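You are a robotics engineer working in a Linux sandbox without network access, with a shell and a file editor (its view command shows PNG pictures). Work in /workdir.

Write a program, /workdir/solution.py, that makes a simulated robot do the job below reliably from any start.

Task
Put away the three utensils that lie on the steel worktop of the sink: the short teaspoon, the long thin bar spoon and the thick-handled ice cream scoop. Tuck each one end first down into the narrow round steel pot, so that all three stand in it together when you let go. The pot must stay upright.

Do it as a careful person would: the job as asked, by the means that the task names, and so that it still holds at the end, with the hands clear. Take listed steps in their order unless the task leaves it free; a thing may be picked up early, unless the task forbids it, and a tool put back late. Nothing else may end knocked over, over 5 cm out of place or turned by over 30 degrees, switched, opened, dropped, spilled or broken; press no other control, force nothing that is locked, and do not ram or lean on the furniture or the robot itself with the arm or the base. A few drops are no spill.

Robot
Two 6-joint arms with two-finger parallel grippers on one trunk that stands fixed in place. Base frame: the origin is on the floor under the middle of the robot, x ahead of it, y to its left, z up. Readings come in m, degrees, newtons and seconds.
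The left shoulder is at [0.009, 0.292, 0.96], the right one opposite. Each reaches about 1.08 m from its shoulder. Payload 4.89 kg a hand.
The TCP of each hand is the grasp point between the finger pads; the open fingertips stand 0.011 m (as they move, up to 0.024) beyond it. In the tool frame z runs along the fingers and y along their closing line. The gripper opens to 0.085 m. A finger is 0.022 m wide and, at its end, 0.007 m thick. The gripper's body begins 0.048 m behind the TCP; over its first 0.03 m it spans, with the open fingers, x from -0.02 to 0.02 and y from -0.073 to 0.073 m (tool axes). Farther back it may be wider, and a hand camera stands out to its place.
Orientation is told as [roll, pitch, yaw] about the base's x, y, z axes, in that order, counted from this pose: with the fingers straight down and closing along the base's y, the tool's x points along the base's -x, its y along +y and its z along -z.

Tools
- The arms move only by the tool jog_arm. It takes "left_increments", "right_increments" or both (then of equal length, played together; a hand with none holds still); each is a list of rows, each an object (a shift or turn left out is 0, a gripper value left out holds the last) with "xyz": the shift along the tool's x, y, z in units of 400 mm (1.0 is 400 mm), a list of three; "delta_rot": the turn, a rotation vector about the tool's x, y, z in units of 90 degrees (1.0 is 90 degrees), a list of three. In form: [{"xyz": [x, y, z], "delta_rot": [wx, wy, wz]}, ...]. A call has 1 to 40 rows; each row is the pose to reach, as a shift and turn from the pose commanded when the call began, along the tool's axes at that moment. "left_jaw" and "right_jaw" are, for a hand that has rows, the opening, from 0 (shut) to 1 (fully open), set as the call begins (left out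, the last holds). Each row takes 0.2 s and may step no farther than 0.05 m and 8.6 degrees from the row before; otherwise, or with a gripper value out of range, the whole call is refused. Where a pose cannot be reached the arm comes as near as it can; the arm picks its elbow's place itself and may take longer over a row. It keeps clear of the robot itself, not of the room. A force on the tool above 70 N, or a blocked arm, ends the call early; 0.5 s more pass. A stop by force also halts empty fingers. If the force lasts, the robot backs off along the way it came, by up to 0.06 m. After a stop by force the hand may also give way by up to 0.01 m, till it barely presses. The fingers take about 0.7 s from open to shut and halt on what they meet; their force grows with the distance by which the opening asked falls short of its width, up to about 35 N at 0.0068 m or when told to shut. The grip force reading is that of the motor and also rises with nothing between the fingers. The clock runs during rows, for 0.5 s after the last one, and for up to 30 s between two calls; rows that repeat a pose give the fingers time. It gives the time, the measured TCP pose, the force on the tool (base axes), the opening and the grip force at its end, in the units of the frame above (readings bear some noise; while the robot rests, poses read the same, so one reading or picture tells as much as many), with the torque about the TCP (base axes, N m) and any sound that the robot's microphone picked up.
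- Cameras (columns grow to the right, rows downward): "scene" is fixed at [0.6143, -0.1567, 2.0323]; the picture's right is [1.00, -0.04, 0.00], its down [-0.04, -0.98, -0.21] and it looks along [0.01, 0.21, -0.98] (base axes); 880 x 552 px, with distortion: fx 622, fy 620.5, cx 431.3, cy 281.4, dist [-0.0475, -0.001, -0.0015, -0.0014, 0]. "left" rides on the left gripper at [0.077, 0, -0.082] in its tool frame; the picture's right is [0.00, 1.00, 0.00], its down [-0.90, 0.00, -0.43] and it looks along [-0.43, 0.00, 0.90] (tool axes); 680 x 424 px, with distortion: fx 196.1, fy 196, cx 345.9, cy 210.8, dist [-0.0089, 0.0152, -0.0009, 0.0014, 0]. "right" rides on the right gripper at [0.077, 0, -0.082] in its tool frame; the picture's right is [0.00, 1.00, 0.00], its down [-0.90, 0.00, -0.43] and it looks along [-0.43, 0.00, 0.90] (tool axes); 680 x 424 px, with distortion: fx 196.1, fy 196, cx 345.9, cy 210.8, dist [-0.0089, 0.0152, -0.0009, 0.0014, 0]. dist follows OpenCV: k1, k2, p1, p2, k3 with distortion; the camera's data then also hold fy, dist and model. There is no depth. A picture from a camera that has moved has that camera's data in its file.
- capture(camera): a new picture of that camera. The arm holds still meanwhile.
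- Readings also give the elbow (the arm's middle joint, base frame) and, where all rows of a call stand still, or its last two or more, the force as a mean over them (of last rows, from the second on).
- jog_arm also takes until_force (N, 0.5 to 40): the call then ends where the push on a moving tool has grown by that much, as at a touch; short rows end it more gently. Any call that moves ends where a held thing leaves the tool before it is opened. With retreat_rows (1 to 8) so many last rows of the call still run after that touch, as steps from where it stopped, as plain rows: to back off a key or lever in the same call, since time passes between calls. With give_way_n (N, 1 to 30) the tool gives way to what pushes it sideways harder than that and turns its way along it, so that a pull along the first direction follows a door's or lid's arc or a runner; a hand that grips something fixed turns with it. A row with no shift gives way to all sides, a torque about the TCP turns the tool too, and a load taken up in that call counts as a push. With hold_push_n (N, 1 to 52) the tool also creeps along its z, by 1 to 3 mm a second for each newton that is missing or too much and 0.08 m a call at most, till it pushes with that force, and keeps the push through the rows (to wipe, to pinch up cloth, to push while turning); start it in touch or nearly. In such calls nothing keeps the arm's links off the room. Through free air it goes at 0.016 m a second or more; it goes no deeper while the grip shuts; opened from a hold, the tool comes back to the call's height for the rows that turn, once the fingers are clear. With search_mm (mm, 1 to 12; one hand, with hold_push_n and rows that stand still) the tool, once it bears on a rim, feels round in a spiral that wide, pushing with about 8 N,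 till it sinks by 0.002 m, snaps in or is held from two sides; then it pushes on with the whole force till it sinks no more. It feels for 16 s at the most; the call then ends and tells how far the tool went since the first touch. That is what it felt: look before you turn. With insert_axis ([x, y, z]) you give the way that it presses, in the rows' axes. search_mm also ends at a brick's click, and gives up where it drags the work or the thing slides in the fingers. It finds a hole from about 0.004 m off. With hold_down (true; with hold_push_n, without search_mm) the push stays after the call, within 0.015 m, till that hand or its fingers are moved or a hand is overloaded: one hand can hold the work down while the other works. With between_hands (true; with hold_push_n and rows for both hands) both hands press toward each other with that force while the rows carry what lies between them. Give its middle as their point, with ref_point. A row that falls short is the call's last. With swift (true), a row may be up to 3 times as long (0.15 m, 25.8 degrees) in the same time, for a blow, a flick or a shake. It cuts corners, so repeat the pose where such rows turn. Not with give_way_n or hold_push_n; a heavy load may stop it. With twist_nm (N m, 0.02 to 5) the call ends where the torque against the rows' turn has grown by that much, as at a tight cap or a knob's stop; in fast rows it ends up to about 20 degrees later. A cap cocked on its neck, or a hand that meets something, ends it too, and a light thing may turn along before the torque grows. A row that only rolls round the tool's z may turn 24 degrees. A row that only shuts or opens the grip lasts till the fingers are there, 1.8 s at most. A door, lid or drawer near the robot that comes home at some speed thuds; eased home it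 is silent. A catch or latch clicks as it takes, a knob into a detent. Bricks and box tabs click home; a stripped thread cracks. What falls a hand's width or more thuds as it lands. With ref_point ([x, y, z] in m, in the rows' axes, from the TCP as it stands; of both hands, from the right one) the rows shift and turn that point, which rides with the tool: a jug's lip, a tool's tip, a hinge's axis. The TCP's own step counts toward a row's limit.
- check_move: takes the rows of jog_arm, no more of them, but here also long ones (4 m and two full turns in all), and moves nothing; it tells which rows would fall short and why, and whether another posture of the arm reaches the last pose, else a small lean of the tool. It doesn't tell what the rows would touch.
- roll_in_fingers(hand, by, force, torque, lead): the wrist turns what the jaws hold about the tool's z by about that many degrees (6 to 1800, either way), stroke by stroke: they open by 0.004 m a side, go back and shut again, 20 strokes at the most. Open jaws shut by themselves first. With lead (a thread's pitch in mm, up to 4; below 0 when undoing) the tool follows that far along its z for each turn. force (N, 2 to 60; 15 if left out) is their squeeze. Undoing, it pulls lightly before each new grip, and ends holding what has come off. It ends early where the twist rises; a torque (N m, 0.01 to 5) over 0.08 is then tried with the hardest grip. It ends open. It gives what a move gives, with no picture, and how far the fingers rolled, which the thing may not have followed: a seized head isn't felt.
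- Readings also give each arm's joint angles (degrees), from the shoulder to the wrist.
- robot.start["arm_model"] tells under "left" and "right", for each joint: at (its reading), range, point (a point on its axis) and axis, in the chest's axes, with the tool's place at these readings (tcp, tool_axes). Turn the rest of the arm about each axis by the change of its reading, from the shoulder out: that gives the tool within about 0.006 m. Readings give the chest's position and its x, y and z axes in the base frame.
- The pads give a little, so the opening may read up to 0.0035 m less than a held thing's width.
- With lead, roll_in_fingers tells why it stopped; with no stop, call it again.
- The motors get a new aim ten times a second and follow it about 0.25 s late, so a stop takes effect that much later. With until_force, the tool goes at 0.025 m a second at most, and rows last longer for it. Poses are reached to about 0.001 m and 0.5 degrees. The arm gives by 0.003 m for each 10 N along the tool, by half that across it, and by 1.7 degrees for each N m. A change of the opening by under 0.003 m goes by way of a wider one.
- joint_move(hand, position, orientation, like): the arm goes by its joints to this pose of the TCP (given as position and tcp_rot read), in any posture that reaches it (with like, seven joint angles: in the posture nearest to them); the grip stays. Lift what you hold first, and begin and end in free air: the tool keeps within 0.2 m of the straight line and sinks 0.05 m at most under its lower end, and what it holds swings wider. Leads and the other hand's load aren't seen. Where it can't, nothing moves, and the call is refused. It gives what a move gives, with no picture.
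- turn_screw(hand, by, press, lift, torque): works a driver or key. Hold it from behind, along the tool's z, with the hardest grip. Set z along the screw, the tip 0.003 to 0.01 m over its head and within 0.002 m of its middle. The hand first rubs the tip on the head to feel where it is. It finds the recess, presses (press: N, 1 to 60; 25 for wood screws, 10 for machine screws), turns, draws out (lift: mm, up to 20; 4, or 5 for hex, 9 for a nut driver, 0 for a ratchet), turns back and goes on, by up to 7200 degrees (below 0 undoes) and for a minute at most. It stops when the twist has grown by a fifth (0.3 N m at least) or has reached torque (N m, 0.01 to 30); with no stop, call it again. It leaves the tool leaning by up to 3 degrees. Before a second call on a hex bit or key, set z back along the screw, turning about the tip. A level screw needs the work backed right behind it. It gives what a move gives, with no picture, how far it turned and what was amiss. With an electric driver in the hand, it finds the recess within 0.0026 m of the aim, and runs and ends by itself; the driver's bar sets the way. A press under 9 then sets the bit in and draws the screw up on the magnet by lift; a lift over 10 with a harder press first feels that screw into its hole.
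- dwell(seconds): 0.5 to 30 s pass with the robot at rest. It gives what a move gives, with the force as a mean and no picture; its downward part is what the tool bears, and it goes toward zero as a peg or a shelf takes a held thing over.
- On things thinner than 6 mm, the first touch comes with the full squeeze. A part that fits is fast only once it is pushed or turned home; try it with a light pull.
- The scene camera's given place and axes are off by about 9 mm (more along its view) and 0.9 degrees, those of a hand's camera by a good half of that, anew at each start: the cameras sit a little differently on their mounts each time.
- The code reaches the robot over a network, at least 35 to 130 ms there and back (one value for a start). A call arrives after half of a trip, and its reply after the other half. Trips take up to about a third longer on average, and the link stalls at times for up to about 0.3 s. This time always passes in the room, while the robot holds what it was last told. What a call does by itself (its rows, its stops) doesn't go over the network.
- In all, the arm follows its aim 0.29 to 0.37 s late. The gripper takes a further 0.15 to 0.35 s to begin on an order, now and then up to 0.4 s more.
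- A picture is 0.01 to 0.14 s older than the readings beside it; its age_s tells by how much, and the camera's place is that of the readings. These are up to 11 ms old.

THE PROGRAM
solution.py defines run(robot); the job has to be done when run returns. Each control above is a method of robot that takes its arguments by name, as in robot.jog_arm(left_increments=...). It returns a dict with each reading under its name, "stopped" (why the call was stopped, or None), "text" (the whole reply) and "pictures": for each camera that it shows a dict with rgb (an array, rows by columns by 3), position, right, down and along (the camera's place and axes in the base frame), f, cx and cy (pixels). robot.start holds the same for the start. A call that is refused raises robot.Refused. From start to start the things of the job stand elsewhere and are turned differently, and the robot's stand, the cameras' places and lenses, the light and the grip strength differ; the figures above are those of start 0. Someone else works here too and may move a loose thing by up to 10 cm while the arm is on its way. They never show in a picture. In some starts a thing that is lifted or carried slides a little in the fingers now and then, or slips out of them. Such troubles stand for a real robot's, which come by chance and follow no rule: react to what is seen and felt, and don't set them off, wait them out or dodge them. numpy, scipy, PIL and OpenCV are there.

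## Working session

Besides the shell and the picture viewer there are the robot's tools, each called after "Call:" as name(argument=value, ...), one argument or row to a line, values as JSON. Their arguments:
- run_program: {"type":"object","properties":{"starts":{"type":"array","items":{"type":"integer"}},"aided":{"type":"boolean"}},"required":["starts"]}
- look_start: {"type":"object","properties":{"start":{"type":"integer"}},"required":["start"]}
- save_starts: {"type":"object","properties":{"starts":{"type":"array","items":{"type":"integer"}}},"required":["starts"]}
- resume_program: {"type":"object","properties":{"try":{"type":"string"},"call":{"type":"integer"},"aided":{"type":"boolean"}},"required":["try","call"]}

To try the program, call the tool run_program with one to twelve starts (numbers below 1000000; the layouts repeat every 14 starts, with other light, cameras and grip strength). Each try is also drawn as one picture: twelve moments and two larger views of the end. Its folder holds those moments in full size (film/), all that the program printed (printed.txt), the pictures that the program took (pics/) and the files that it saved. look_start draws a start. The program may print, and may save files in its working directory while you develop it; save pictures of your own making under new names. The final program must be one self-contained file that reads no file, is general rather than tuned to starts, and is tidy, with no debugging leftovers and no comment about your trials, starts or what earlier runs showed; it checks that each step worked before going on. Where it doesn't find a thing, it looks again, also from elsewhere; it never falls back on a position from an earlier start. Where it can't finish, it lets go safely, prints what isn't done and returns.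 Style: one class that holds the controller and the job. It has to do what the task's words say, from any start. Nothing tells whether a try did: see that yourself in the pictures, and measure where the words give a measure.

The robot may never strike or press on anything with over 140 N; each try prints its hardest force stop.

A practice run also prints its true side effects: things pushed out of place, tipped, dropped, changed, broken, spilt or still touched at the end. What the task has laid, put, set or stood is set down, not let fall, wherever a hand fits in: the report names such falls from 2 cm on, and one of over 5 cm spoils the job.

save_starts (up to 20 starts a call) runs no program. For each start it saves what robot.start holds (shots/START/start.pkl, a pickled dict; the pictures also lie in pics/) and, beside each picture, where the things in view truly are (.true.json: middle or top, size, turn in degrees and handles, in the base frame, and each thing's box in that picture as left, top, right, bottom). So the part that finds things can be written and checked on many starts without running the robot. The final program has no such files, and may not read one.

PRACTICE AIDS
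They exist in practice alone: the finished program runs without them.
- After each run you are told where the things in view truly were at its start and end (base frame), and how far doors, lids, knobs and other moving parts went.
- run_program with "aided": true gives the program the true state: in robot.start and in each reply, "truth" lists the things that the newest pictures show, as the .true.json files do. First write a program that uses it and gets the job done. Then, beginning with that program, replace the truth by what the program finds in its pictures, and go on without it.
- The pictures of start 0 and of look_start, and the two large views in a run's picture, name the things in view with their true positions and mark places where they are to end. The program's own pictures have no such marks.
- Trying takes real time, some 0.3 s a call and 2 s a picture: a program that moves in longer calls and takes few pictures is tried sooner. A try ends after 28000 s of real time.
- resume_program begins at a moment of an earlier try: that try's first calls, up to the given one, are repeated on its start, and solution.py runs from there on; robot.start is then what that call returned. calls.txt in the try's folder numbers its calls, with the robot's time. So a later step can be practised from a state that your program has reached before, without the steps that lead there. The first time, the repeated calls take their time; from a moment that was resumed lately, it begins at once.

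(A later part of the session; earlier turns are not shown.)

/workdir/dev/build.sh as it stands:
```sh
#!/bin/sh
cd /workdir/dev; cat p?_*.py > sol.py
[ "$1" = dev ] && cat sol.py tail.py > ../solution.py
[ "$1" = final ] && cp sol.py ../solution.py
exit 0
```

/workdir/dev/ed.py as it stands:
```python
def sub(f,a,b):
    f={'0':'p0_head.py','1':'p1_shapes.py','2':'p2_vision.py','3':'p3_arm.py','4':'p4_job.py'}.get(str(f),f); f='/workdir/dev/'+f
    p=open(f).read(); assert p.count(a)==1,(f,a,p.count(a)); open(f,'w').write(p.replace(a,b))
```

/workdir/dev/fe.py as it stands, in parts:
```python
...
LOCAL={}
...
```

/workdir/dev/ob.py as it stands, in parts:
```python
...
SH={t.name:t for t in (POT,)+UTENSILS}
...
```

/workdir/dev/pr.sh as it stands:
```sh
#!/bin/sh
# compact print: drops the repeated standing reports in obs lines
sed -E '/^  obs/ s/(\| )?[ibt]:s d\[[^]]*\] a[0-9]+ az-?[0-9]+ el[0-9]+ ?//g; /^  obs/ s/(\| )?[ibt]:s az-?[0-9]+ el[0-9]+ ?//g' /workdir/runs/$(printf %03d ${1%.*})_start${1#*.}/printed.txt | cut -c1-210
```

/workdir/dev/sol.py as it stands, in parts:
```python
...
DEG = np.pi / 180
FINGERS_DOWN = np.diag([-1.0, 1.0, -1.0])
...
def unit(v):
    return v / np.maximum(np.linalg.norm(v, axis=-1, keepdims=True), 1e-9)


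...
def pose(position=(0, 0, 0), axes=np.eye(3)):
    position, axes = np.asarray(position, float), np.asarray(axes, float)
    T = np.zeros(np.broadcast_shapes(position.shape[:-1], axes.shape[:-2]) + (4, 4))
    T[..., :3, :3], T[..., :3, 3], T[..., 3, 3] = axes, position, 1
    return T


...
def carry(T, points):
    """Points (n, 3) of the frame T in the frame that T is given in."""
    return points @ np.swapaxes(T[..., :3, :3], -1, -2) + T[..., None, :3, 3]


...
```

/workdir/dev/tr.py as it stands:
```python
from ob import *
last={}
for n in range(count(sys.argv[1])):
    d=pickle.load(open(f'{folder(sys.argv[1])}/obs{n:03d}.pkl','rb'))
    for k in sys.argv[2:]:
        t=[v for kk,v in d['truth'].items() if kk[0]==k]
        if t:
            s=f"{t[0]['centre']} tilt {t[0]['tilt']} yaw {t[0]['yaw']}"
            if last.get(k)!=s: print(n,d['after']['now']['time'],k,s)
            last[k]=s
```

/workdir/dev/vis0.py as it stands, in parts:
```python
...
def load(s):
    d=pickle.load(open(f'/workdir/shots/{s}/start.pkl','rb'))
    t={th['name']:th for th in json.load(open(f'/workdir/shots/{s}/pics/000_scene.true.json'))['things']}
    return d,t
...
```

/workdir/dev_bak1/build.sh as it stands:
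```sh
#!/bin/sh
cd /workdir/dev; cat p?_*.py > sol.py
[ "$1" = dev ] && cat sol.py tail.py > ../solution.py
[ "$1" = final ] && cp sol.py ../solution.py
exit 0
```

Call:
run_program(
  starts=[1,4,6,7],
  aided=true,
)

```text
start 1: the program ran to its end; ended at 380 s after 123 calls; force stops 0; side effects: none; picture: runs/012_start1/film.png
truly, at the start (base frame, m): ice cream scoop middle [0.875, -0.051, 0.923], turned 151.0 degrees; steel spoon pot middle [0.931, 0.297, 0.96], turned 30.0 degrees; teaspoon middle [0.712, 0.367, 0.917], turned 149.0 degrees; bar spoon middle [0.652, 0.129, 0.914], turned -84.0 degrees
truly, at the end (base frame, m): ice cream scoop middle [0.949, 0.307, 0.998], turned 32.0 degrees; steel spoon pot middle [0.931, 0.297, 0.96], turned 30.0 degrees; teaspoon middle [0.935, 0.297, 1.001], turned 41.0 degrees; bar spoon middle [0.952, 0.337, 1.044], turned 37.0 degrees
truly, parts that move: spray bottle trigger turns from 0 (shut) to 20 (open) degrees: -0 at the start, -0 to -0 on the way, -0 at the end; top sink unit drawer slides from 0 (shut) to 475 (open) mm: 0 at the start, 0 to 0 on the way, 0 at the end; second sink unit drawer slides from 0 (shut) to 475 (open) mm: 0 at the start, 0 to 0 on the way, 0 at the end; third sink unit drawer slides from 0 (shut) to 475 (open) mm: 0 at the start, 0 to 0 on the way, 0 at the end; tap spout turns from 0 (shut) to 60 (open) degrees: 0 at the start, 0 to 0 on the way, 0 at the end; tap lever turns from 0 (shut) to 40 (open) degrees: 0 at the start, 0 to 0 on the way, 0 at the end
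s d[3,2,2] a2 az37 el63  
the teaspoon was not seen in line with the pot
  obs019 [84] t=248.9 right p:l d[-1,-1,0] e4  p0.71
  obs020 [86] t=251.3 right p:l d[-1,-1,0] e4  p0.64
    fit009 standing ice 0.62 [0.6, 0.53] d[-4,-4,2] a5 
    fit010 standing bar 0.41 [0.46, 0.34] d[3,3,5] a1 
CHECKED p:l d[-1,-1,0] e4 | i:s d[-4,-4,2] a5 az33 el64 | b:s d[3,3,5] a1 az39 el63 truth pot [0.931, 0.297, 0.96]
  plan cost 4.0 lean 14 dir 70 tool az 34 el 15 v [-2, -29, 3, -15, 3, -16] foot z 0.043
  obs021 [91] t=275.8 right p:l d[-1,-1,0] e4 | i:s d[-4,-4,2] a5 az33 el64 | b:s d[3,3,5] a1 az39 el63  p0.58
    fit011 held tea 0.34 [0.15, 0.4] d[4,2,0] a1 [0, -1, 3, -1, 0, 8] taken d[1,1,1] a2
  obs022 [95] t=287.6 right i:s d[-4,-4,2] a5 az33 el64 | b:s d[3,3,5] a1 az39 el63  
  obs023 [98] t=296.6 right p:l d[-1,-1,0] e4 | i:s d[-4,-4,2] a5 az33 el64 | b:s d[3,3,5] a1 az39 el63  p0.69
    fit012 held tea 0.38 [0.21, 0.4] d[3,1,0] a2 [0, -1, 2, -1, 0, 7] taken d[1,0,1] a2
  plan cost 3.8 lean 15 dir 78 tool az 34 el 15 v [-1, -28, 3, -13, 1, -16] foot z 0.044
  obs024 [101] t=299.3 right p:l d[-1,-1,0] e4 | i:s d[-4,-4,2] a5 az33 el64 | b:s d[3,3,5] a1 az39 el63 | t:h d[3,1,0] a1  p0.64
    fit013 held tea 0.37 [0.17, 0.41] d[-1,-1,-4] a1 [5, 0, -1, -1, 0, -2] taken d[1,0,0] a1
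UNLOAD in pot [106] foot [  0. -28.  43.]
  obs025 [116] t=332.1 left p:l d[-2,-1,0] e5  p0.65
  obs026 [118] t=335.4 left p:l d[-3,1,0] e5  p0.68
    fit014 standing ice 0.54 [0.43, 0.57] d[-7,-4,0] a6 
    fit015 standing bar 0.53 [0.57, 0.45] d[-2,0,5] a2 
    fit016 standing tea 0.32 [0.27, 0.18] d[-1,13,-9] a18 
  obs027 [120] t=345.8 left p:l d[-3,0,0] e5 | i:s d[-7,-5,0] a6 az32 el64 | b:s d[-2,-1,5] a2 az38 el62  p0.71
    fit017 standing ice 0.53 [0.45, 0.57, 0.34] d[-8,-5,1] a7 
    fit018 standing bar 0.50 [0.56, 0.43, 0.42] d[-2,-2,1] a1 
    fit019 standing tea 0.27 [0.3, 0.08, -0.0] d[-10,17,-19] a7 
  obs028 [122] t=359.2 left p:l d[-4,0,0] e6 | i:s d[-9,-5,1] a7 az32 el65 | b:s d[-2,-2,1] a1 az38 el63  p0.62
    fit020 standing ice 0.53 [0.45, 0.53, 0.34, 0.46] d[-9,-5,2] a7 
    fit021 standing bar 0.45 [0.56, 0.44, 0.41, 0.25] d[-2,-1,0] a1 
    fit022 standing tea 0.33 [0.33, 0.11, 0.04, 0.08] d[-10,17,-18] a7 
CHECKED p:l d[-4,0,0] e6 | i:s d[-9,-5,2] a7 az33 el65 | b:s d[-2,-1,0] a1 az38 el63 | t:s d[-10,17,-18] a7 az33 el64 truth pot [0.931, 0.297, 0.96]
END t 380.4 cpu 121 {'pot': 'lying', 'ice cream scoop': 'standing', 'bar spoon': 'standing', 'teaspoon': 'standing'}

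start 4: the program ran to its end; ended at 340 s after 116 calls; force stops 0; side effects: none; picture: runs/012_start4/film.png
truly, at the start (base frame, m): ice cream scoop middle [0.728, -0.235, 0.923], turned -45.0 degrees; steel spoon pot middle [0.897, -0.011, 0.96], turned -174.0 degrees; teaspoon middle [0.85, 0.172, 0.917], turned 107.0 degrees; bar spoon middle [0.717, 0.244, 0.914], turned 65.0 degrees
truly, at the end (base frame, m): ice cream scoop middle [0.916, -0.003, 0.998], turned 28.0 degrees; steel spoon pot middle [0.897, -0.012, 0.96], turned -173.0 degrees; teaspoon middle [0.808, -0.004, 0.917], turned -44.0 degrees; bar spoon middle [0.925, 0.025, 1.042], turned 31.0 degrees
truly, parts that move: spray bottle trigger turns from 0 (shut) to 20 (open) degrees: -0 at the start, -0 to -0 on the way, -0 at the end; top sink unit drawer slides from 0 (shut) to 475 (open) mm: 0 at the start, 0 to 0 on the way, 0 at the end; second sink unit drawer slides from 0 (shut) to 475 (open) mm: 0 at the start, 0 to 0 on the way, 0 at the end
l62 | t:l d[1,-2,0] a0 e4 truth pot [0.897, -0.011, 0.96]
PICK teaspoon left (0.008, 0, False) cost 0.0 t=224.7
  obs017 [74] t=247.0 left i:s d[-3,0,-2] a2 az26 el58 | b:s d[-3,1,1] a1 az31 el62 | t:l d[1,1,0] a1 e2  t0.83
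  obs018 [76] t=249.1 left i:s d[-3,0,-2] a2 az26 el58 | b:s d[-3,1,1] a1 az31 el62 | t:l d[0,0,0] a0 e2  t0.78
  width 0.0059
  plan cost 5.2 lean 19 dir -116 tool az -58 el 14 v [-19, 19, -27, 3, -19, 5] foot z 0.047
  obs019 [85] t=275.5 right p:l d[-2,0,0] e5 | i:s d[-2,-1,-2] a2 az26 el58 | b:s d[-2,-1,1] a1 az31 el62  p0.75
    fit008 held tea 0.43 [0.11, 0.58] d[0,-1,1] a2 [-1, -1, 0, 1, 0, -34] taken d[0,0,1] a1
  plan cost 5.5 lean 19 dir -115 tool az -60 el 15 v [-19, 20, -27, 4, -19, 4] foot z 0.048
  obs020 [88] t=278.4 right p:l d[-2,0,0] e5 | i:s d[-2,-1,-2] a2 az26 el58 | b:s d[-2,0,1] a1 az31 el62 | t:h d[0,-1,1] a4  p0.69
    fit009 held tea 0.60 [0.25, 0.7] d[6,-10,-2] a6 [1, 0, 10, -7, 0, -10] taken d[0,0,1] a2
  plan cost 3.3 lean 26 dir -116 tool az -67 el 30 v [-17, 21, -28, -2, -17, 7] foot z 0.048
  obs021 [91] t=281.9 right p:l d[-2,0,0] e5 | i:s d[-1,-1,-2] a2 az26 el58 | b:s d[-1,0,1] a1 az31 el62 | t:h d[4,-9,-6] a7  p0.62
    fit010 held tea 0.44 [0.33, 0.45] d[2,-2,2] a2 [-2, 2, 2, 1, 0, 2] taken d[0,0,0] a1
  plan cost 6.7 lean 21 dir -119 tool az -61 el 15 v [-20, 18, -29, 1, -17, 10] foot z 0.048
  obs022 [94] t=285.2 right p:l d[-2,0,0] e5 | i:s d[-1,-1,-2] a2 az26 el58 | b:s d[-1,0,1] a1 az31 el62 | t:h d[2,-2,3] a1  p0.64
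    fit011 held tea 0.55 [0.33, 0.65] d[5,-10,-2] a7 [0, 0, 10, -7, -1, -3] taken d[0,-1,1] a1
  plan cost 3.1 lean 28 dir -112 tool az -61 el 30 v [-18, 21, -28, -4, -17, 7] foot z 0.048
  obs023 [97] t=288.5 right p:l d[-2,0,0] e5 | i:s d[-2,-1,-2] a2 az26 el58 | b:s d[-2,0,1] a1 az31 el62 | t:h d[4,-8,-5] a5  p0.65
    fit012 held tea 0.48 [0.28, 0.57] d[4,-11,-5] a6 [-1, -1, 11, -8, 0, -4] taken d[0,0,0] a2
UNLOAD in pot [102] foot [-17.  21.  48.]
  obs024 [113] t=324.1 left p:l d[-1,2,0] e3  p0.80
  obs025 [115] t=326.6 left p:l d[-1,2,0] e3  p0.78
    fit013 standing ice 0.63 [0.6, 0.58] d[-1,1,0] a1 
    fit014 standing bar 0.58 [0.63, 0.5] d[-3,1,1] a1 
    fit015 standing tea 0.42 [0.47, 0.19] d[108,-14,80] a76 
CHECKED p:l d[-1,2,0] e3 | i:s d[-1,1,0] a1 az27 el58 | b:s d[-3,1,1] a1 az32 el61 | t:s d[108,-14,80] a76 az19 el60 truth pot [0.897, -0.012, 0.96]
END t 340.3 cpu 112 {'pot': 'lying', 'ice cream scoop': 'standing', 'bar spoon': 'standing', 'teaspoon': 'standing'}

start 6: the program ran to its end; ended at 332 s after 104 calls; force stops 0; side effects: none; picture: runs/012_start6/film.png
truly, at the start (base frame, m): ice cream scoop middle [0.749, 0.113, 0.923], turned -71.0 degrees; steel spoon pot middle [0.873, 0.16, 0.96], turned -165.0 degrees; teaspoon middle [0.701, 0.362, 0.917], turned 140.0 degrees; bar spoon middle [0.832, 0.241, 0.914], turned 179.0 degrees
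truly, at the end (base frame, m): ice cream scoop middle [0.893, 0.161, 0.998], turned 6.0 degrees; steel spoon pot middle [0.873, 0.16, 0.96], turned -165.0 degrees; teaspoon middle [0.876, 0.144, 0.979], turned 21.0 degrees; bar spoon middle [0.909, 0.17, 1.046], turned -9.0 degrees
truly, parts that move: spray bottle trigger turns from 0 (shut) to 20 (open) degrees: -0 at the start, -0 to -0 on the way, -0 at the end; top sink unit drawer slides from 0 (shut) to 475 (open) mm: 0 at the start, 0 to 0 on the way, 0 at the end; second sink unit drawer slides from 0 (shut) to 475 (open) mm: 0 at the start, 0 to 0 on the way, 0 at the end
0,0] e4 | i:s d[-2,0,-1] a1 az7 el59 | t:l d[1,0,0] a1 e3  p0.83 t0.85
    fit003 held bar 0.46 [0.37, 0.49] d[-1,0,0] a0 [1, 0, -1, 0, 0, -3] taken d[0,0,-1] a1
  plan cost 3.4 lean 13 dir -42 tool az -51 el 13 v [-12, 26, 4, 11, -4, 17] foot z 0.008
  obs014 [56] t=199.5 right p:l d[-1,0,0] e4 | i:s d[-2,0,-1] a1 az7 el59 | b:h d[-1,0,1] a1 | t:l d[1,0,0] a1 e3  p0.83 t0.86
    fit004 held bar 0.44 [0.36, 0.48] d[-1,-1,2] a1 [2, 1, 0, 0, 0, 0] taken d[0,0,0] a1
    [61] t=215.2 left rows 10 pos [0.881, 0.1705, 1.1133] F [0.9, -0.2, 1.3] gap 0.0042 :: stopped in row 7 (left hand):  
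UNLOAD in pot [61] foot [-11.  25.  10.]
  obs015 [67] t=229.7 right p:l d[-2,1,0] e5 | t:l d[1,0,0] a1 e3  t0.81 p0.81
  obs016 [69] t=233.3 right p:l d[-1,1,0] e5 | t:l d[1,0,0] a1 e3  t0.86 p0.91
    fit005 standing ice 0.57 [0.47, 0.57] d[-6,0,1] a7 
    fit006 standing bar 0.54 [0.42, 0.64] d[3,0,5] a3 
CHECKED p:l d[-1,1,0] e5 | i:s d[-6,0,1] a7 az6 el66 | b:s d[3,0,5] a3 az-13 el67 | t:l d[1,0,0] a1 e3 truth pot [0.873, 0.16, 0.96]
PICK teaspoon left (0.008, 0, True) cost 0.0 t=233.3
  obs017 [72] t=254.2 left i:s d[-6,0,1] a7 az6 el66 | b:s d[3,0,5] a3 az-13 el67 | t:l d[0,0,0] a1 e2  t0.88
  obs018 [74] t=256.2 left i:s d[-6,0,1] a7 az6 el66 | b:s d[3,0,5] a3 az-13 el67 | t:l d[1,0,0] a1 e2  t0.91
  width 0.0061
  plan cost 3.6 lean 18 dir 63 tool az 28 el 19 v [-13, -24, -5, -9, -13, -12] foot z 0.046
  obs019 [83] t=281.7 right p:l d[0,1,0] e6 | i:s d[-5,0,1] a7 az6 el66 | b:s d[4,0,5] a3 az-13 el67  p0.83
    fit007 held tea 0.70 [0.51, 0.75] d[-1,-1,0] a0 [0, 0, 0, 0, 0, 1] taken d[0,0,0] a0
  plan cost 3.5 lean 16 dir 65 tool az 27 el 17 v [-10, -25, -4, -10, -10, -12] foot z 0.044
  obs020 [86] t=284.4 right p:l d[0,2,0] e6 | i:s d[-5,1,1] a7 az6 el66 | b:s d[4,1,5] a3 az-13 el67 | t:h d[0,-1,0] a2  p0.82
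    fit008 held tea 0.64 [0.41, 0.72] d[0,-1,-1] a2 [0, 0, 0, -1, 0, 3] taken d[0,-1,-1] a3
UNLOAD in pot [91] foot [-11. -25.  45.]
  obs021 [101] t=316.3 right p:l d[-1,0,0] e5  p0.66
  obs022 [103] t=318.9 right p:l d[-2,0,0] e5  p0.73
    fit009 standing ice 0.54 [0.5, 0.47] d[-6,-4,1] a7 
    fit010 standing bar 0.47 [0.49, 0.41] d[3,0,7] a2 
    fit011 standing tea 0.44 [0.05, 0.44] d[7,29,13] a11 
CHECKED p:l d[-2,0,0] e5 | i:s d[-6,-4,1] a7 az13 el64 | b:s d[3,0,7] a2 az-11 el67 | t:s d[7,29,13] a11 az9 el57 truth pot [0.873, 0.16, 0.96]
END t 331.5 cpu 110 {'pot': 'lying', 'ice cream scoop': 'standing', 'bar spoon': 'standing', 'teaspoon': 'standing'}

start 7: the program ran to its end; ended at 456 s after 148 calls; force stops 0; side effects: none; picture: runs/012_start7/film.png
truly, at the start (base frame, m): ice cream scoop middle [0.683, -0.052, 0.923], turned 122.0 degrees; steel spoon pot middle [0.95, 0.299, 0.96], turned -138.0 degrees; teaspoon middle [0.747, 0.419, 0.917], turned 39.0 degrees; bar spoon middle [0.682, 0.195, 0.914], turned 64.0 degrees
truly, at the end (base frame, m): ice cream scoop middle [0.966, 0.296, 0.998], turned -7.0 degrees; steel spoon pot middle [0.946, 0.298, 0.96], turned -136.0 degrees; teaspoon middle [0.945, 0.293, 0.991], turned 37.0 degrees; bar spoon middle [0.985, 0.301, 1.045], turned -21.0 degrees
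truly, parts that move: spray bottle trigger turns from 0 (shut) to 20 (open) degrees: -0 at the start, -0 to -0 on the way, -0 at the end; top sink unit drawer slides from 0 (shut) to 475 (open) mm: 0 at the start, 0 to 0 on the way, 0 at the end; second sink unit drawer slides from 0 (shut) to 475 (open) mm: 0 at the start, 0 to 0 on the way, 0 at the end; tap lever turns from 0 (shut) to 40 (open) degrees: 0 at the start, 0 to 0 on the way, 0 at the end; tap spout turns from 0 (shut) to 60 (open) degrees: 0 at the start, 0 to 0 on the way, 0 at the end
,1,2] a2
  plan cost 2.6 lean 17 dir -33 tool az -41 el 17 v [-7, 27, 15, 12, -3, 20] foot z 0.008
  obs025 [94] t=307.1 right p:l d[0,-2,0] e4 | i:s d[1,-2,0] a1 az-6 el58 | b:h d[2,-2,-2] a1  p0.72
    fit008 held bar 0.59 [0.63, 0.47] d[1,-2,-1] a1 [-2, 1, 3, 1, 0, -1] taken d[-1,0,1] a2
    [99] t=323.4 left rows 10 pos [0.9705, 0.3106, 1.1138] F [0.5, -1.9, 1.4] gap 0.0041 :: stopped in row 8 (left hand):  
UNLOAD in pot [99] foot [-7. 27.  7.]
  obs026 [104] t=336.1 left p:l d[-1,1,0] e5 | t:l d[2,2,0] a0 e5  t0.73 p0.79
  obs027 [106] t=339.4 left p:l d[-1,1,0] e5 | t:l d[1,1,0] a1 e6  t0.58 p0.88
    fit009 standing ice 0.54 [0.51, 0.47] d[-1,1,0] a0 
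    fit010 standing bar 0.52 [0.52, 0.48] d[2,1,6] a2 
CHECKED p:l d[-1,1,0] e5 | i:s d[-1,1,0] a0 az-8 el58 | b:s d[2,1,6] a2 az-25 el66 | t:l d[1,1,0] a1 e6 truth pot [0.947, 0.3, 0.96]
PICK teaspoon left (0.008, 0, True) cost 0.0 t=339.4
  obs028 [109] t=358.2 left i:s d[-1,1,0] a0 az-8 el58 | b:s d[2,1,6] a2 az-25 el66 | t:l d[-1,-1,0] a0 e3  t0.88
  obs029 [111] t=360.2 left i:s d[-1,1,0] a0 az-8 el58 | b:s d[2,1,6] a2 az-25 el66 | t:l d[0,-1,0] a0 e2  t0.77
  width 0.0058
  plan cost 3.1 lean 20 dir 48 tool az 30 el 23 v [-17, -21, -3, -5, -4, -17] foot z 0.043
  obs030 [120] t=384.3 right p:l d[-1,1,0] e5 | i:s d[-1,1,0] a0 az-8 el58 | b:s d[2,1,6] a2 az-25 el66  p0.72
    fit011 held tea 0.53 [0.07, 0.69] d[0,0,1] a2 [-1, 0, 0, 0, 0, 4] taken d[0,0,2] a2
  plan cost 3.0 lean 19 dir 52 tool az 32 el 22 v [-15, -22, -3, -6, -5, -15] foot z 0.042
  obs031 [123] t=387.0 right i:s d[-1,1,0] a0 az-8 el58 | b:s d[2,1,6] a2 az-25 el66 | t:h d[0,0,0] a3  
  obs032 [126] t=398.1 right i:s d[-1,1,0] a0 az-8 el58 | b:s d[2,1,6] a2 az-25 el66  
  obs033 [129] t=407.6 right p:l d[-1,1,0] e5 | i:s d[-1,1,0] a0 az-8 el58 | b:s d[2,1,6] a2 az-25 el66  p0.78
    fit012 held tea 0.50 [0.02, 0.67] d[1,0,0] a4 [-1, 0, 1, 0, 0, 2] taken d[0,1,2] a4
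UNLOAD in pot [134] foot [-15. -22.  42.]
  obs034 [144] t=438.0 left p:l d[-1,0,0] e5  p0.74
  obs035 [146] t=440.6 left p:l d[-2,0,0] e5  p0.79
    fit013 standing ice 0.61 [0.54, 0.58] d[-2,-2,2] a1 
    fit014 standing bar 0.48 [0.45, 0.47] d[0,-1,2] a0 
    fit015 standing tea 0.49 [0.43, 0.27] d[-6,1,9] a3 
CHECKED p:l d[-2,0,0] e5 | i:s d[-2,-2,2] a1 az-6 el60 | b:s d[0,-1,2] a0 az-23 el64 | t:s d[-6,1,9] a3 az38 el64 truth pot [0.946, 0.298, 0.96]
END t 455.8 cpu 143 {'pot': 'lying', 'ice cream scoop': 'standing', 'bar spoon': 'standing', 'teaspoon': 'standing'}
```

```bash
cd /workdir/dev; ./pr.sh 12.4 | tail -32; python tr.py 12.4 t | tail; python ob.py fit 12.4:8 12.4:9 12.4:12 12.4:15; cat ../runs/012_start4/calls.txt | tail -24 | cut -c1-200
```

```text
  obs015 [69] t=221.9 right p:l d[-1,2,0] e5 | t:l d[1,-2,0] a0 e4  t0.56 p0.69
  obs016 [71] t=224.7 right p:l d[-3,1,0] e6 | t:l d[1,-2,0] a0 e4  t0.56 p0.60/0.60
    fit006 standing ice 0.55 [0.58, 0.43] d[-3,0,-2] a2 
    fit007 standing bar 0.54 [0.45, 0.58] d[-3,1,1] a1 
CHECKED p:l d[-3,1,0] e6 | i:s d[-3,0,-2] a2 az26 el58 | b:s d[-3,1,1] a1 az31 el62 | t:l d[1,-2,0] a0 e4 truth pot [0.897, -0.011, 0.96]
PICK teaspoon left (0.008, 0, False) cost 0.0 t=224.7
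  obs017 [74] t=247.0 left | t:l d[1,1,0] a1 e2  t0.83
  obs018 [76] t=249.1 left | t:l d[0,0,0] a0 e2  t0.78
  width 0.0059
  plan cost 5.2 lean 19 dir -116 tool az -58 el 14 v [-19, 19, -27, 3, -19, 5] foot z 0.047
  obs019 [85] t=275.5 right p:l d[-2,0,0] e5  p0.75
    fit008 held tea 0.43 [0.11, 0.58] d[0,-1,1] a2 [-1, -1, 0, 1, 0, -34] taken d[0,0,1] a1
  plan cost 5.5 lean 19 dir -115 tool az -60 el 15 v [-19, 20, -27, 4, -19, 4] foot z 0.048
  obs020 [88] t=278.4 right p:l d[-2,0,0] e5 | t:h d[0,-1,1] a4  p0.69
    fit009 held tea 0.60 [0.25, 0.7] d[6,-10,-2] a6 [1, 0, 10, -7, 0, -10] taken d[0,0,1] a2
  plan cost 3.3 lean 26 dir -116 tool az -67 el 30 v [-17, 21, -28, -2, -17, 7] foot z 0.048
  obs021 [91] t=281.9 right p:l d[-2,0,0] e5 | t:h d[4,-9,-6] a7  p0.62
    fit010 held tea 0.44 [0.33, 0.45] d[2,-2,2] a2 [-2, 2, 2, 1, 0, 2] taken d[0,0,0] a1
  plan cost 6.7 lean 21 dir -119 tool az -61 el 15 v [-20, 18, -29, 1, -17, 10] foot z 0.048
  obs022 [94] t=285.2 right p:l d[-2,0,0] e5 | t:h d[2,-2,3] a1  p0.64
    fit011 held tea 0.55 [0.33, 0.65] d[5,-10,-2] a7 [0, 0, 10, -7, -1, -3] taken d[0,-1,1] a1
  plan cost 3.1 lean 28 dir -112 tool az -61 el 30 v [-18, 21, -28, -4, -17, 7] foot z 0.048
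  obs023 [97] t=288.5 right p:l d[-2,0,0] e5 | t:h d[4,-8,-5] a5  p0.65
    fit012 held tea 0.48 [0.28, 0.57] d[4,-11,-5] a6 [-1, -1, 11, -8, 0, -4] taken d[0,0,0] a2
UNLOAD in pot [102] foot [-17.  21.  48.]
  obs024 [113] t=324.1 left p:l d[-1,2,0] e3  p0.80
  obs025 [115] t=326.6 left p:l d[-1,2,0] e3  p0.78
    fit013 standing ice 0.63 [0.6, 0.58] d[-1,1,0] a1 
    fit014 standing bar 0.58 [0.63, 0.5] d[-3,1,1] a1 
    fit015 standing tea 0.42 [0.47, 0.19] d[108,-14,80] a76 
CHECKED p:l d[-1,2,0] e3 | i:s d[-1,1,0] a1 az27 el58 | b:s d[-3,1,1] a1 az32 el61 | t:s d[108,-14,80] a76 az19 el60 truth pot [0.897, -0.012, 0.96]
END t 340.3 cpu 112 {'pot': 'lying', 'ice cream scoop': 'standing', 'bar spoon': 'standing', 'teaspoon': 'standing'}
0 22.2 t [0.85, 0.172, 0.917] tilt 0 yaw 107.0
19 275.5 t [0.845, -0.022, 1.116] tilt 75 yaw -106.0
20 278.4 t [0.868, -0.027, 1.09] tilt 76 yaw -109.0
21 281.9 t [0.861, -0.02, 1.094] tilt 60 yaw -103.0
22 285.2 t [0.865, -0.02, 1.088] tilt 75 yaw -113.0
23 288.5 t [0.862, -0.024, 1.093] tilt 60 yaw -100.0
24 324.1 t [0.808, -0.004, 0.917] tilt 0 yaw -44.0
93 285.2 s jog_arm
94 285.2 s capture
95 285.4 s capture
96 288.5 s jog_arm
97 288.6 s capture
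98 288.8 s capture
99 290.5 s jog_arm
100 292.6 s jog_arm
101 297.4 s jog_arm
102 299.7 s jog_arm
103 301.0 s jog_arm
104 302.5 s jog_arm
105 303.6 s jog_arm
106 304.8 s jog_arm
107 306.1 s jog_arm
108 307.2 s jog_arm
109 310.1 s jog_arm
110 315.9 s jog_arm
111 321.4 s jog_arm
112 324.1 s jog_arm
113 324.2 s capture
114 326.6 s jog_arm
115 326.6 s capture
116 340.3 s jog_arm
```

View /workdir/m0.png

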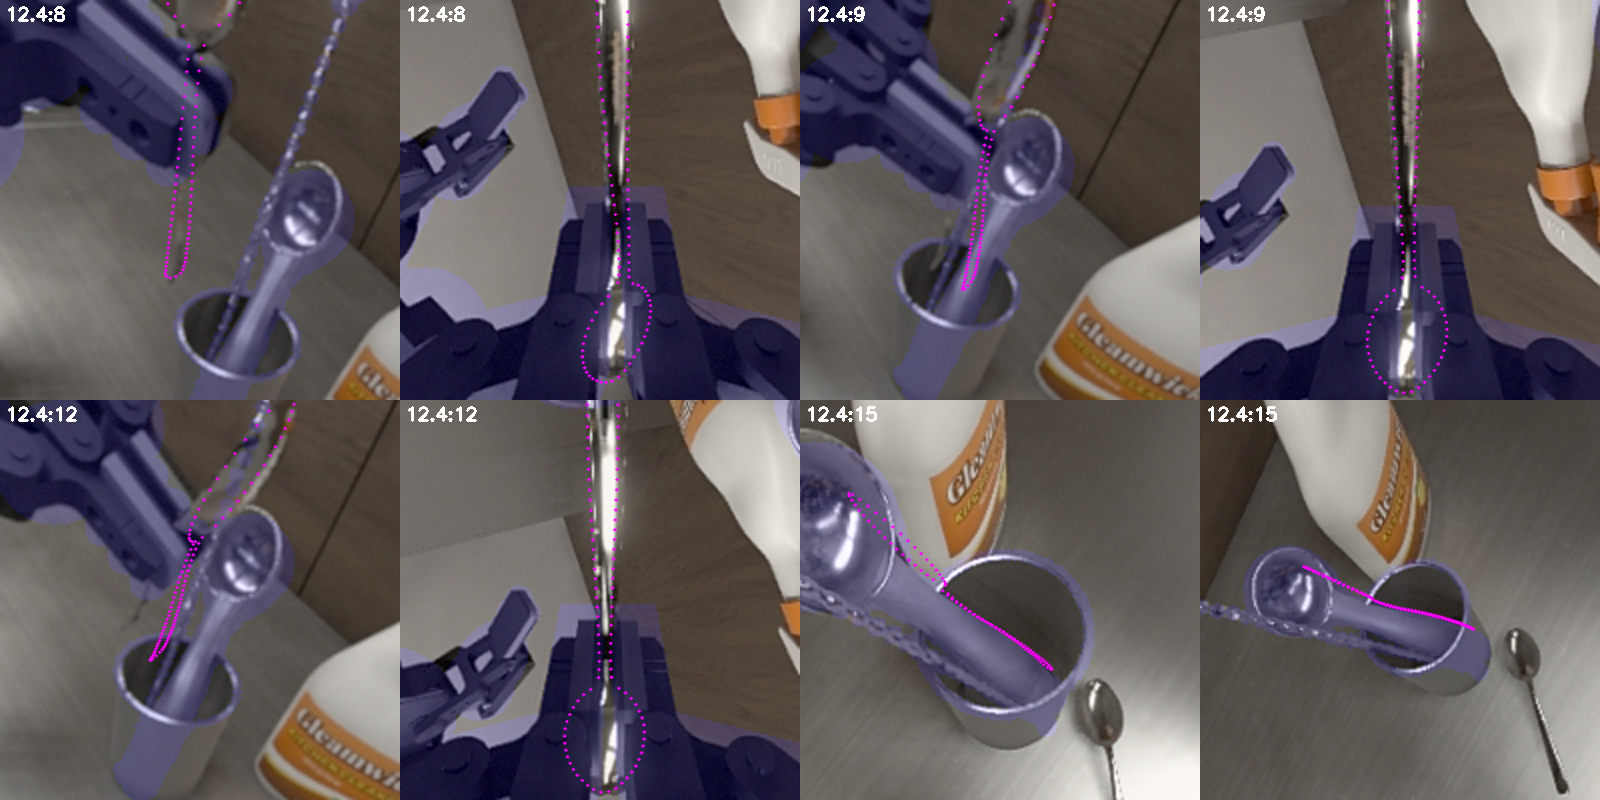

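View /workdir/runs/012_start4/film.png

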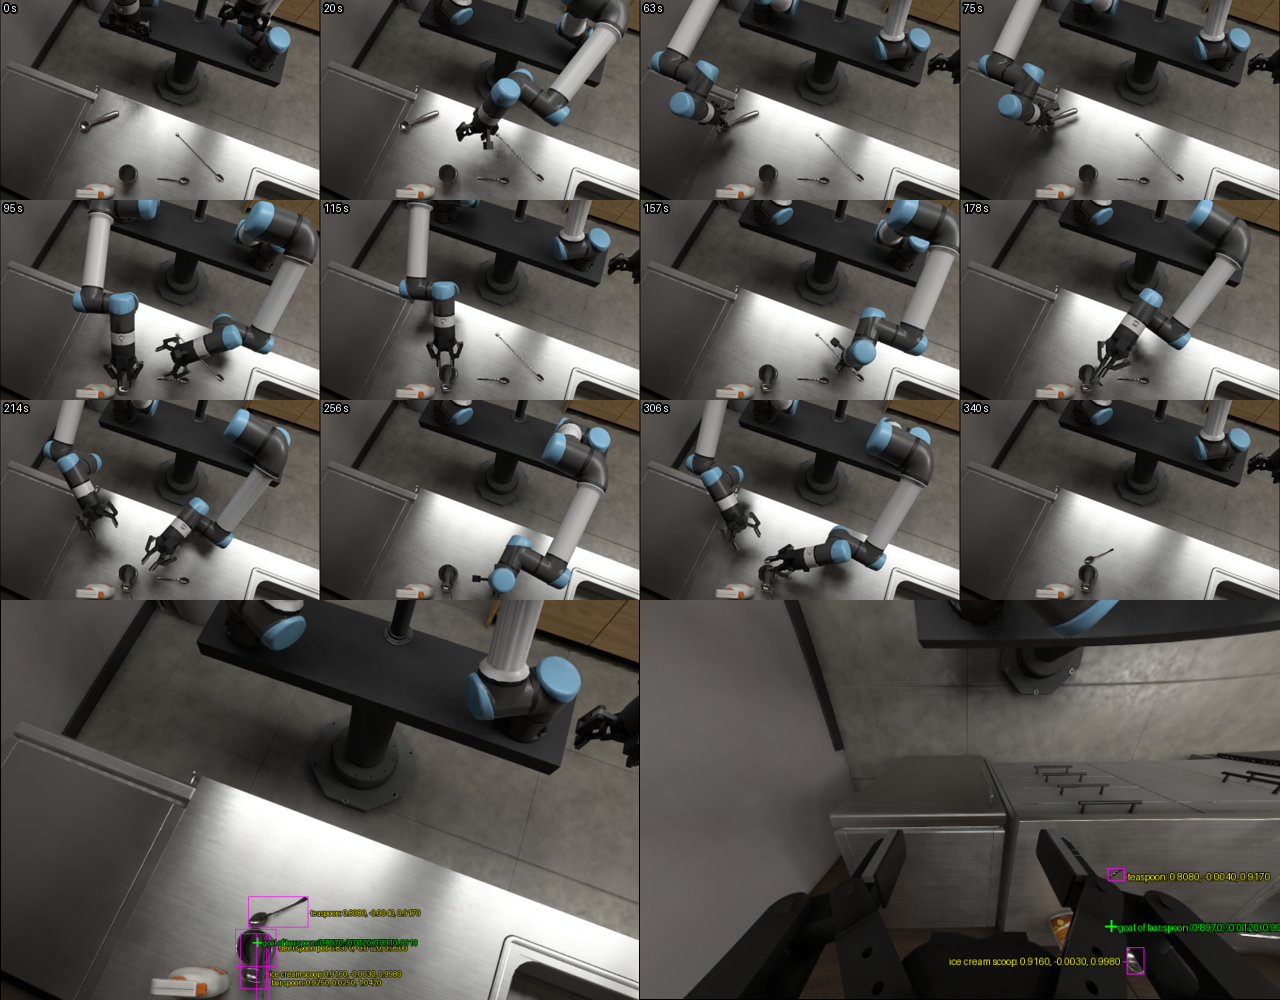

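```bash
cd /workdir/dev; cat > t23.py <<'E'
# true in-hand motion
from ob import *
sys.argv=['fe','held']
from fe import LOCAL
for run in sorted(glob.glob('/workdir/runs/0*')):
    last=None
    for f in sorted(glob.glob(run+'/obs*.pkl')):
        d=pickle.load(open(f,'rb')); s=d.get('after')
        if not s or 'items' not in s: continue
        for k,it in s['items'].items():
            if it.get('state')!='held' or k not in d['truth'] or it.get('taken') is None: continue
            hand=it.get('hand') or s.get('hand'); now=s['now']
            tool=pose(now[hand+'_position'],Rotation.from_euler('xyz',now[hand+'_tcp_rot'],degrees=True).as_matrix()@FINGERS_DOWN)
            th=d['truth'][k]; c,h=carry(np.linalg.inv(tool),np.array([th['centre'],th['handles'][0]]))
            c0,h0=carry(it['taken'],LOCAL[k]); a,a0=unit(c-h),unit(c0-h0)
            piv=np.degrees(np.arctan2(np.cross(a0,a)[1],a0@a))
            # shift of the point that was at the pinch
            g=-(c0[0])/a0[0]; sh=(c+g*a)-(c0+g*a0)
            print(run[14:],f[-7:-4],k[:3],f"t={now['time']:.0f} gap {now[hand+'_finger_gap']:.4f} shift",np.round(sh*1000).astype(int),f'piv {piv:.0f} foot',np.round(((c-a*-SH[k].ends[0,0])-(c0-a0*-SH[k].ends[0,0]))*1000).astype(int))
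E
python t23.py 2>&1 | awk '{k=$1 $3; if(k!=p) print ""; printf "%s", (k!=p? $1" "$3": ":"") ; for(i=4;i<=NF;i++) if($i!="gap" && $i!="shift") printf "%s ", $i; printf "| "; p=k}' | sed 's/\[ */[/g; s/  */ /g' | cut -c1-260
```

```text
010_start2 ice: t=70 0.0184 [-1 0 0] piv 1 foot [-1 0 1] | t=73 0.0184 [0 0 0] piv 1 foot [0 1 1] | 
010_start2 bar: t=182 0.0040 [-1 0 1] piv -1 foot [-1 0 -1] | t=186 0.0040 [-2 1 0] piv -1 foot [-2 -3 -1] | t=189 0.0040 [-1 1 0] piv -0 foot [-1 -1 0] | 
010_start2 tea: t=265 0.0060 [2 0 0] piv 1 foot [2 0 2] | t=267 0.0060 [2 -1 -1] piv 2 foot [2 0 1] | t=290 0.0060 [1 0 -1] piv 2 foot [1 0 1] | t=296 0.0060 [1 0 -1] piv 2 foot [1 0 1] | t=306 0.0060 [1 0 -1] piv 2 foot [1 0 1] | t=317 0.0060 [1 0 -1] piv 2 f
010_start5 ice: t=69 0.0184 [-1 1 0] piv 1 foot [-1 -1 2] | t=73 0.0184 [0 1 0] piv 0 foot [0 -1 0] | 
010_start5 bar: t=181 0.0039 [3 0 0] piv 0 foot [3 1 0] | t=185 0.0039 [3 0 0] piv 0 foot [3 1 -1] | 
010_start5 tea: t=250 0.0058 [0 0 0] piv -2 foot [0 0 2] | t=252 0.0058 [0 0 0] piv -1 foot [0 -1 1] | t=255 0.0058 [0 0 0] piv -0 foot [0 0 0] | 
011_start0 ice: t=60 0.0183 [4 0 2] piv 10 foot [7 0 22] | t=65 0.0183 [4 0 2] piv 11 foot [7 0 23] | 
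011_start0 bar: t=148 0.0041 [4 -1 3] piv -2 foot [4 3 9] | t=152 0.0041 [4 0 3] piv -2 foot [4 1 10] | 
011_start0 tea: t=226 0.0057 [1 1 0] piv 2 foot [1 -1 -3] | t=229 0.0057 [1 1 0] piv 3 foot [1 -1 -3] | 
011_start1 ice: t=53 0.0185 [0 -1 0] piv 1 foot [0 2 1] | t=65 0.0185 [0 1 0] piv 0 foot [0 0 1] | t=70 0.0185 [-1 1 0] piv 1 foot [0 0 2] | 
011_start1 bar: t=143 0.0039 [4 0 0] piv 0 foot [5 1 0] | t=147 0.0039 [4 0 0] piv -1 foot [4 2 1] | t=150 0.0039 [4 -1 0] piv 0 foot [4 0 0] | t=153 0.0039 [4 0 1] piv 1 foot [4 2 -1] | t=156 0.0039 [4 0 1] piv 1 foot [4 2 -1] | 
011_start1 tea: t=259 0.0062 [1 0 -1] piv 3 foot [1 0 2] | t=271 0.0062 [1 0 -1] piv 3 foot [1 0 2] | t=274 0.0062 [1 0 -1] piv 3 foot [1 0 3] | t=281 0.0062 [1 1 0] piv 1 foot [1 -1 1] | t=283 0.0062 [0 0 0] piv -0 foot [0 -1 0] | t=306 0.0062 [0 0 1] piv -2 
011_start12 ice: t=66 0.0184 [-1 0 1] piv -5 foot [-2 -1 10] | t=71 0.0184 [-1 0 1] piv -5 foot [-2 -1 10] | t=74 0.0184 [-1 0 0] piv -6 foot [-2 -3 11] | 
011_start12 bar: t=152 0.0041 [3 0 4] piv -3 foot [2 -1 13] | t=156 0.0041 [3 -1 2] piv -4 foot [2 3 16] | t=160 0.0041 [3 0 2] piv -4 foot [2 1 16] | t=164 0.0041 [3 0 2] piv -4 foot [2 2 15] | t=168 0.0041 [3 0 2] piv -4 foot [2 2 16] | 
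011_start12 tea: t=242 0.0061 [0 -1 1] piv -5 foot [0 1 -6] | t=244 0.0061 [0 0 1] piv -5 foot [0 1 -6] | 
011_start3 ice: t=62 0.0181 [0 0 0] piv 2 foot [0 1 4] | t=65 0.0181 [-1 0 0] piv 2 foot [0 0 4] | 
011_start3 bar: t=138 0.0040 [5 -1 -1] piv -1 foot [5 1 3] | t=142 0.0040 [6 0 0] piv 0 foot [6 2 0] | 
011_start3 tea: t=261 0.0060 [1 1 0] piv -0 foot [1 -1 0] | t=264 0.0060 [1 -1 0] piv 1 foot [1 3 2] | 
012_start1 ice: t=61 0.0180 [0 1 0] piv 1 foot [1 -1 1] | t=69 0.0180 [1 1 0] piv 0 foot [1 -2 1] | 
012_start1 bar: t=141 0.0040 [4 0 1] piv 0 foot [5 1 0] | t=147 0.0040 [5 0 1] piv 0 foot [5 2 -1] | 
012_start1 tea: t=222 0.0062 [1 0 0] piv -1 foot [1 -1 1] | t=236 0.0062 [1 0 0] piv -1 foot [1 0 2] | t=239 0.0062 [0 1 0] piv -1 foot [0 -2 1] | t=243 0.0062 [1 0 -1] piv -3 foot [1 0 3] | t=249 0.0062 [1 0 0] piv -2 foot [1 0 3] | t=251 0.0062 [1 0 0] piv -
012_start4 ice: t=88 0.0183 [1 0 0] piv -1 foot [1 2 1] | t=92 0.0183 [1 1 0] piv -0 foot [1 1 0] | 
012_start4 bar: t=185 0.0040 [3 -1 0] piv 0 foot [3 4 -1] | t=190 0.0040 [3 0 0] piv 1 foot [3 2 -1] | t=195 0.0040 [2 0 1] piv 0 foot [2 2 0] | 
012_start4 tea: t=276 0.0059 [1 0 0] piv 0 foot [1 1 0] | t=278 0.0059 [1 0 0] piv -1 foot [1 -2 2] | t=282 0.0059 [0 0 0] piv -1 foot [0 1 1] | t=285 0.0059 [1 0 0] piv -0 foot [1 0 0] | t=288 0.0059 [0 0 0] piv -2 foot [0 -1 2] | 
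012_start6 ice: t=107 0.0183 [1 0 1] piv 0 foot [1 0 1] | t=112 0.0183 [2 0 1] piv -0 foot [2 0 1] | 
012_start6 bar: t=194 0.0042 [1 0 1] piv -1 foot [1 -1 -2] | t=200 0.0042 [0 0 1] piv -0 foot [0 -1 0] | 
012_start6 tea: t=282 0.0061 [0 0 1] piv -0 foot [0 0 0] | t=284 0.0061 [1 0 1] piv -2 foot [1 0 -2] | 
012_start7 ice: t=70 0.0181 [-2 0 1] piv -7 foot [-3 1 15] | t=74 0.0181 [-1 0 3] piv -6 foot [-3 2 14] | 
012_start7 bar: t=180 0.0042 [-3 -1 2] piv 1 foot [-2 4 -1] | t=184 0.0042 [-2 0 2] piv 1 foot [-2 1 -2] | t=189 0.0042 [-2 -1 2] piv 1 foot [-2 1 -1] | t=190 0.0042 [-2 -1 2] piv 1 foot [-2 1 -1] | t=192 0.0042 [-2 -1 2] piv 1 foot [-2 1 -1] | t=201 0.0042 [-
012_start7 tea: t=384 0.0058 [-2 0 1] piv -2 foot [-2 1 -2] | t=387 0.0058 [-2 0 0] piv -3 foot [-1 -1 -4] | t=398 0.0058 [-1 0 0] piv -3 foot [-1 -1 -4] | t=408 0.0058 [-1 0 0] piv -3 foot [-1 -1 -4] | 
```

```bash
cd /workdir/dev; time python fe.py held 010 011 012; python - <<'E'
from ed import sub
sub(2,'''((v / usual) ** 2) @ [0.8, 2, 0.4, 0.1, 2, 0.1]''','''((v / usual) ** 2) @ [0.8, 4, 10, 0.1, 2, 0.3]''')
sub(2,'''np.arange(-0.009, 0.01, 0.003), np.arange(-30, 31, 1.0) * DEG''','''(0, 0.002), np.arange(-30, 31, 0.5) * DEG''')
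E
./build.sh none; time V=1 python fe.py held 010 011 012 | awk '$2=="t" || NF>20 || $1 ~ /^[ibt]$/'
```

```text
i 22 score [0.48 0.53 0.57 0.66 0.71] foot xy [ 2.33  4.06 12.02] z [1.24 4.59 6.86] taken xy [ 3.52 14.7  22.72]
b 30 score [0.41 0.45 0.58 0.65 0.73] foot xy [4.01 6.38 6.81] z [ 4.43  7.83 15.68] taken xy [ 3.85 13.43 14.31]
t 34 score [0.34 0.4  0.5  0.63 0.7 ] foot xy [ 2.81 15.11 60.29] z [0.97 3.04 8.06] taken xy [ 2.89  5.86 60.62]
i 22 score [0.47 0.5  0.55 0.66 0.7 ] foot xy [2.04 3.31 4.04] z [0.74 4.04 4.75] taken xy [ 3.52 14.7  22.72]
b 30 score [0.41 0.45 0.58 0.64 0.73] foot xy [4.09 6.44 8.07] z [4.1  7.43 9.55] taken xy [ 3.85 13.43 14.31]
010.2:011 t 0.43 [0.44 0.35] foot [-1,1,-1] taken [0,1,-2] [0,0,-1,0,0,1]
010.2:012 t 0.46 [0.49 0.36] foot [-1,-4,2] taken [1,-3,1] [0,1,0,-1,0,0]
010.2:025 t 0.49 [0.37 0.51] foot [-1,-3,-1] taken [1,-3,-1] [0,0,0,-2,0,-7]
010.2:026 t 0.50 [0.38 0.51] foot [-4,-4,0] taken [-1,-2,-1] [0,1,0,-3,0,-2]
010.5:010 t 0.49 [0.48 0.44] foot [-3,-1,4] taken [0,-2,1] [-3,-1,-1,2,0,-38]
010.5:011 t 0.52 [0.46 0.51] foot [-1,-3,-2] taken [-1,-1,0] [3,-1,-1,0,0,-4]
010.5:012 t 0.45 [0.35 0.49] foot [1,-4,-3] taken [0,-2,0] [4,-1,1,0,0,-2]
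011.0:007 t 0.46 [0.53 0.31] foot [0,3,-3] taken [3,-1,0] [5,-1,1,4,0,-5]
011.0:008 t 0.54 [0.59 0.42] foot [0,2,-3] taken [3,-1,0] [4,-1,2,4,0,2]
011.1:011 t 0.49 [0.19 0.56] foot [-4,-5,0] taken [-3,-3,0] [0,0,-1,0,0,3]
011.1:012 t 0.50 [0.22 0.53] foot [1,0,1] taken [2,1,0] [0,0,-1,-1,0,2]
011.1:013 t 0.50 [0.13 0.54] foot [1,3,1] taken [3,4,0] [0,0,0,-1,0,-4]
011.1:016 t 0.61 [0.15 0.75] foot [1,3,0] taken [2,3,-1] [0,0,-1,0,0,-13]
011.1:017 t 0.62 [0.16 0.75] foot [1,3,0] taken [2,3,-1] [1,0,-1,-1,0,-10]
011.1:018 t 0.65 [0.24 0.76] foot [1,2,0] taken [2,3,-1] [0,0,-1,-1,0,-6]
011.1:019 t 0.50 [0.08 0.67] foot [48,-36,-1] taken [49,-36,-1] [0,0,-1,-1,0,-1]
011.12:011 t 0.42 [0.38 0.4 ] foot [0,5,-4] taken [3,5,-3] [-2,0,1,-3,0,-14]
011.12:012 t 0.51 [0.5  0.42] foot [0,2,-1] taken [5,3,-2] [0,0,2,-5,0,-5]
011.3:007 t 0.67 [0.58 0.62] foot [1,0,-1] taken [0,1,-1] [0,0,0,1,0,-1]
011.3:008 t 0.58 [0.41 0.59] foot [2,5,0] taken [2,6,0] [0,0,0,0,0,4]
012.1:007 t 0.32 [0.18 0.33] foot [-3,-1,2] taken [-3,-2,1] [-1,-1,1,0,0,-11]
012.1:008 t 0.43 [0.31 0.39] foot [-3,-2,2] taken [-3,-2,1] [-1,0,1,1,0,-5]
012.1:011 t 0.33 [0.18 0.35] foot [7,5,-1] taken [-1,1,1] [1,-1,0,-7,0,-3]
012.1:012 t 0.37 [0.25 0.35] foot [0,-1,0] taken [-1,0,1] [2,-1,1,0,0,9]
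012.1:013 t 0.37 [0.17 0.4 ] foot [-1,0,-4] taken [0,1,1] [5,0,-1,-1,0,-3]
012.4:008 t 0.45 [0.14 0.56] foot [4,-1,1] taken [2,-1,0] [-1,0,-1,-1,0,-34]
012.4:009 t 0.55 [0.31 0.6 ] foot [11,-9,-1] taken [3,1,2] [2,-1,-1,-11,0,-26]
012.4:010 t 0.43 [0.34 0.43] foot [2,-1,2] taken [0,0,1] [-2,2,1,1,0,4]
012.4:011 t 0.42 [0.25 0.49] foot [1,-2,1] taken [2,0,1] [-1,-1,2,1,0,4]
012.4:012 t 0.46 [0.43 0.42] foot [0,1,2] taken [2,1,1] [-1,-1,1,1,0,8]
012.6:007 t 0.70 [0.51 0.75] foot [-1,-1,0] taken [0,-1,0] [0,0,0,0,0,1]
012.6:008 t 0.64 [0.4  0.73] foot [2,-1,-2] taken [2,-1,-2] [0,0,0,-1,0,3]
012.7:011 t 0.53 [0.07 0.69] foot [2,1,-1] taken [3,2,1] [-1,0,0,0,0,3]
012.7:012 t 0.49 [0.02 0.66] foot [6,1,-1] taken [5,2,0] [-1,0,0,0,0,3]
t 34 score [0.32 0.38 0.49 0.63 0.7 ] foot xy [ 3.08  5.95 60.17] z [1.31 3.29 3.9 ] taken xy [ 2.89  5.86 60.62]
real	1m15.403s
user	2m12.069s
sys	0m12.521s

real	0m55.546s
user	1m40.166s
sys	0m6.644s
```

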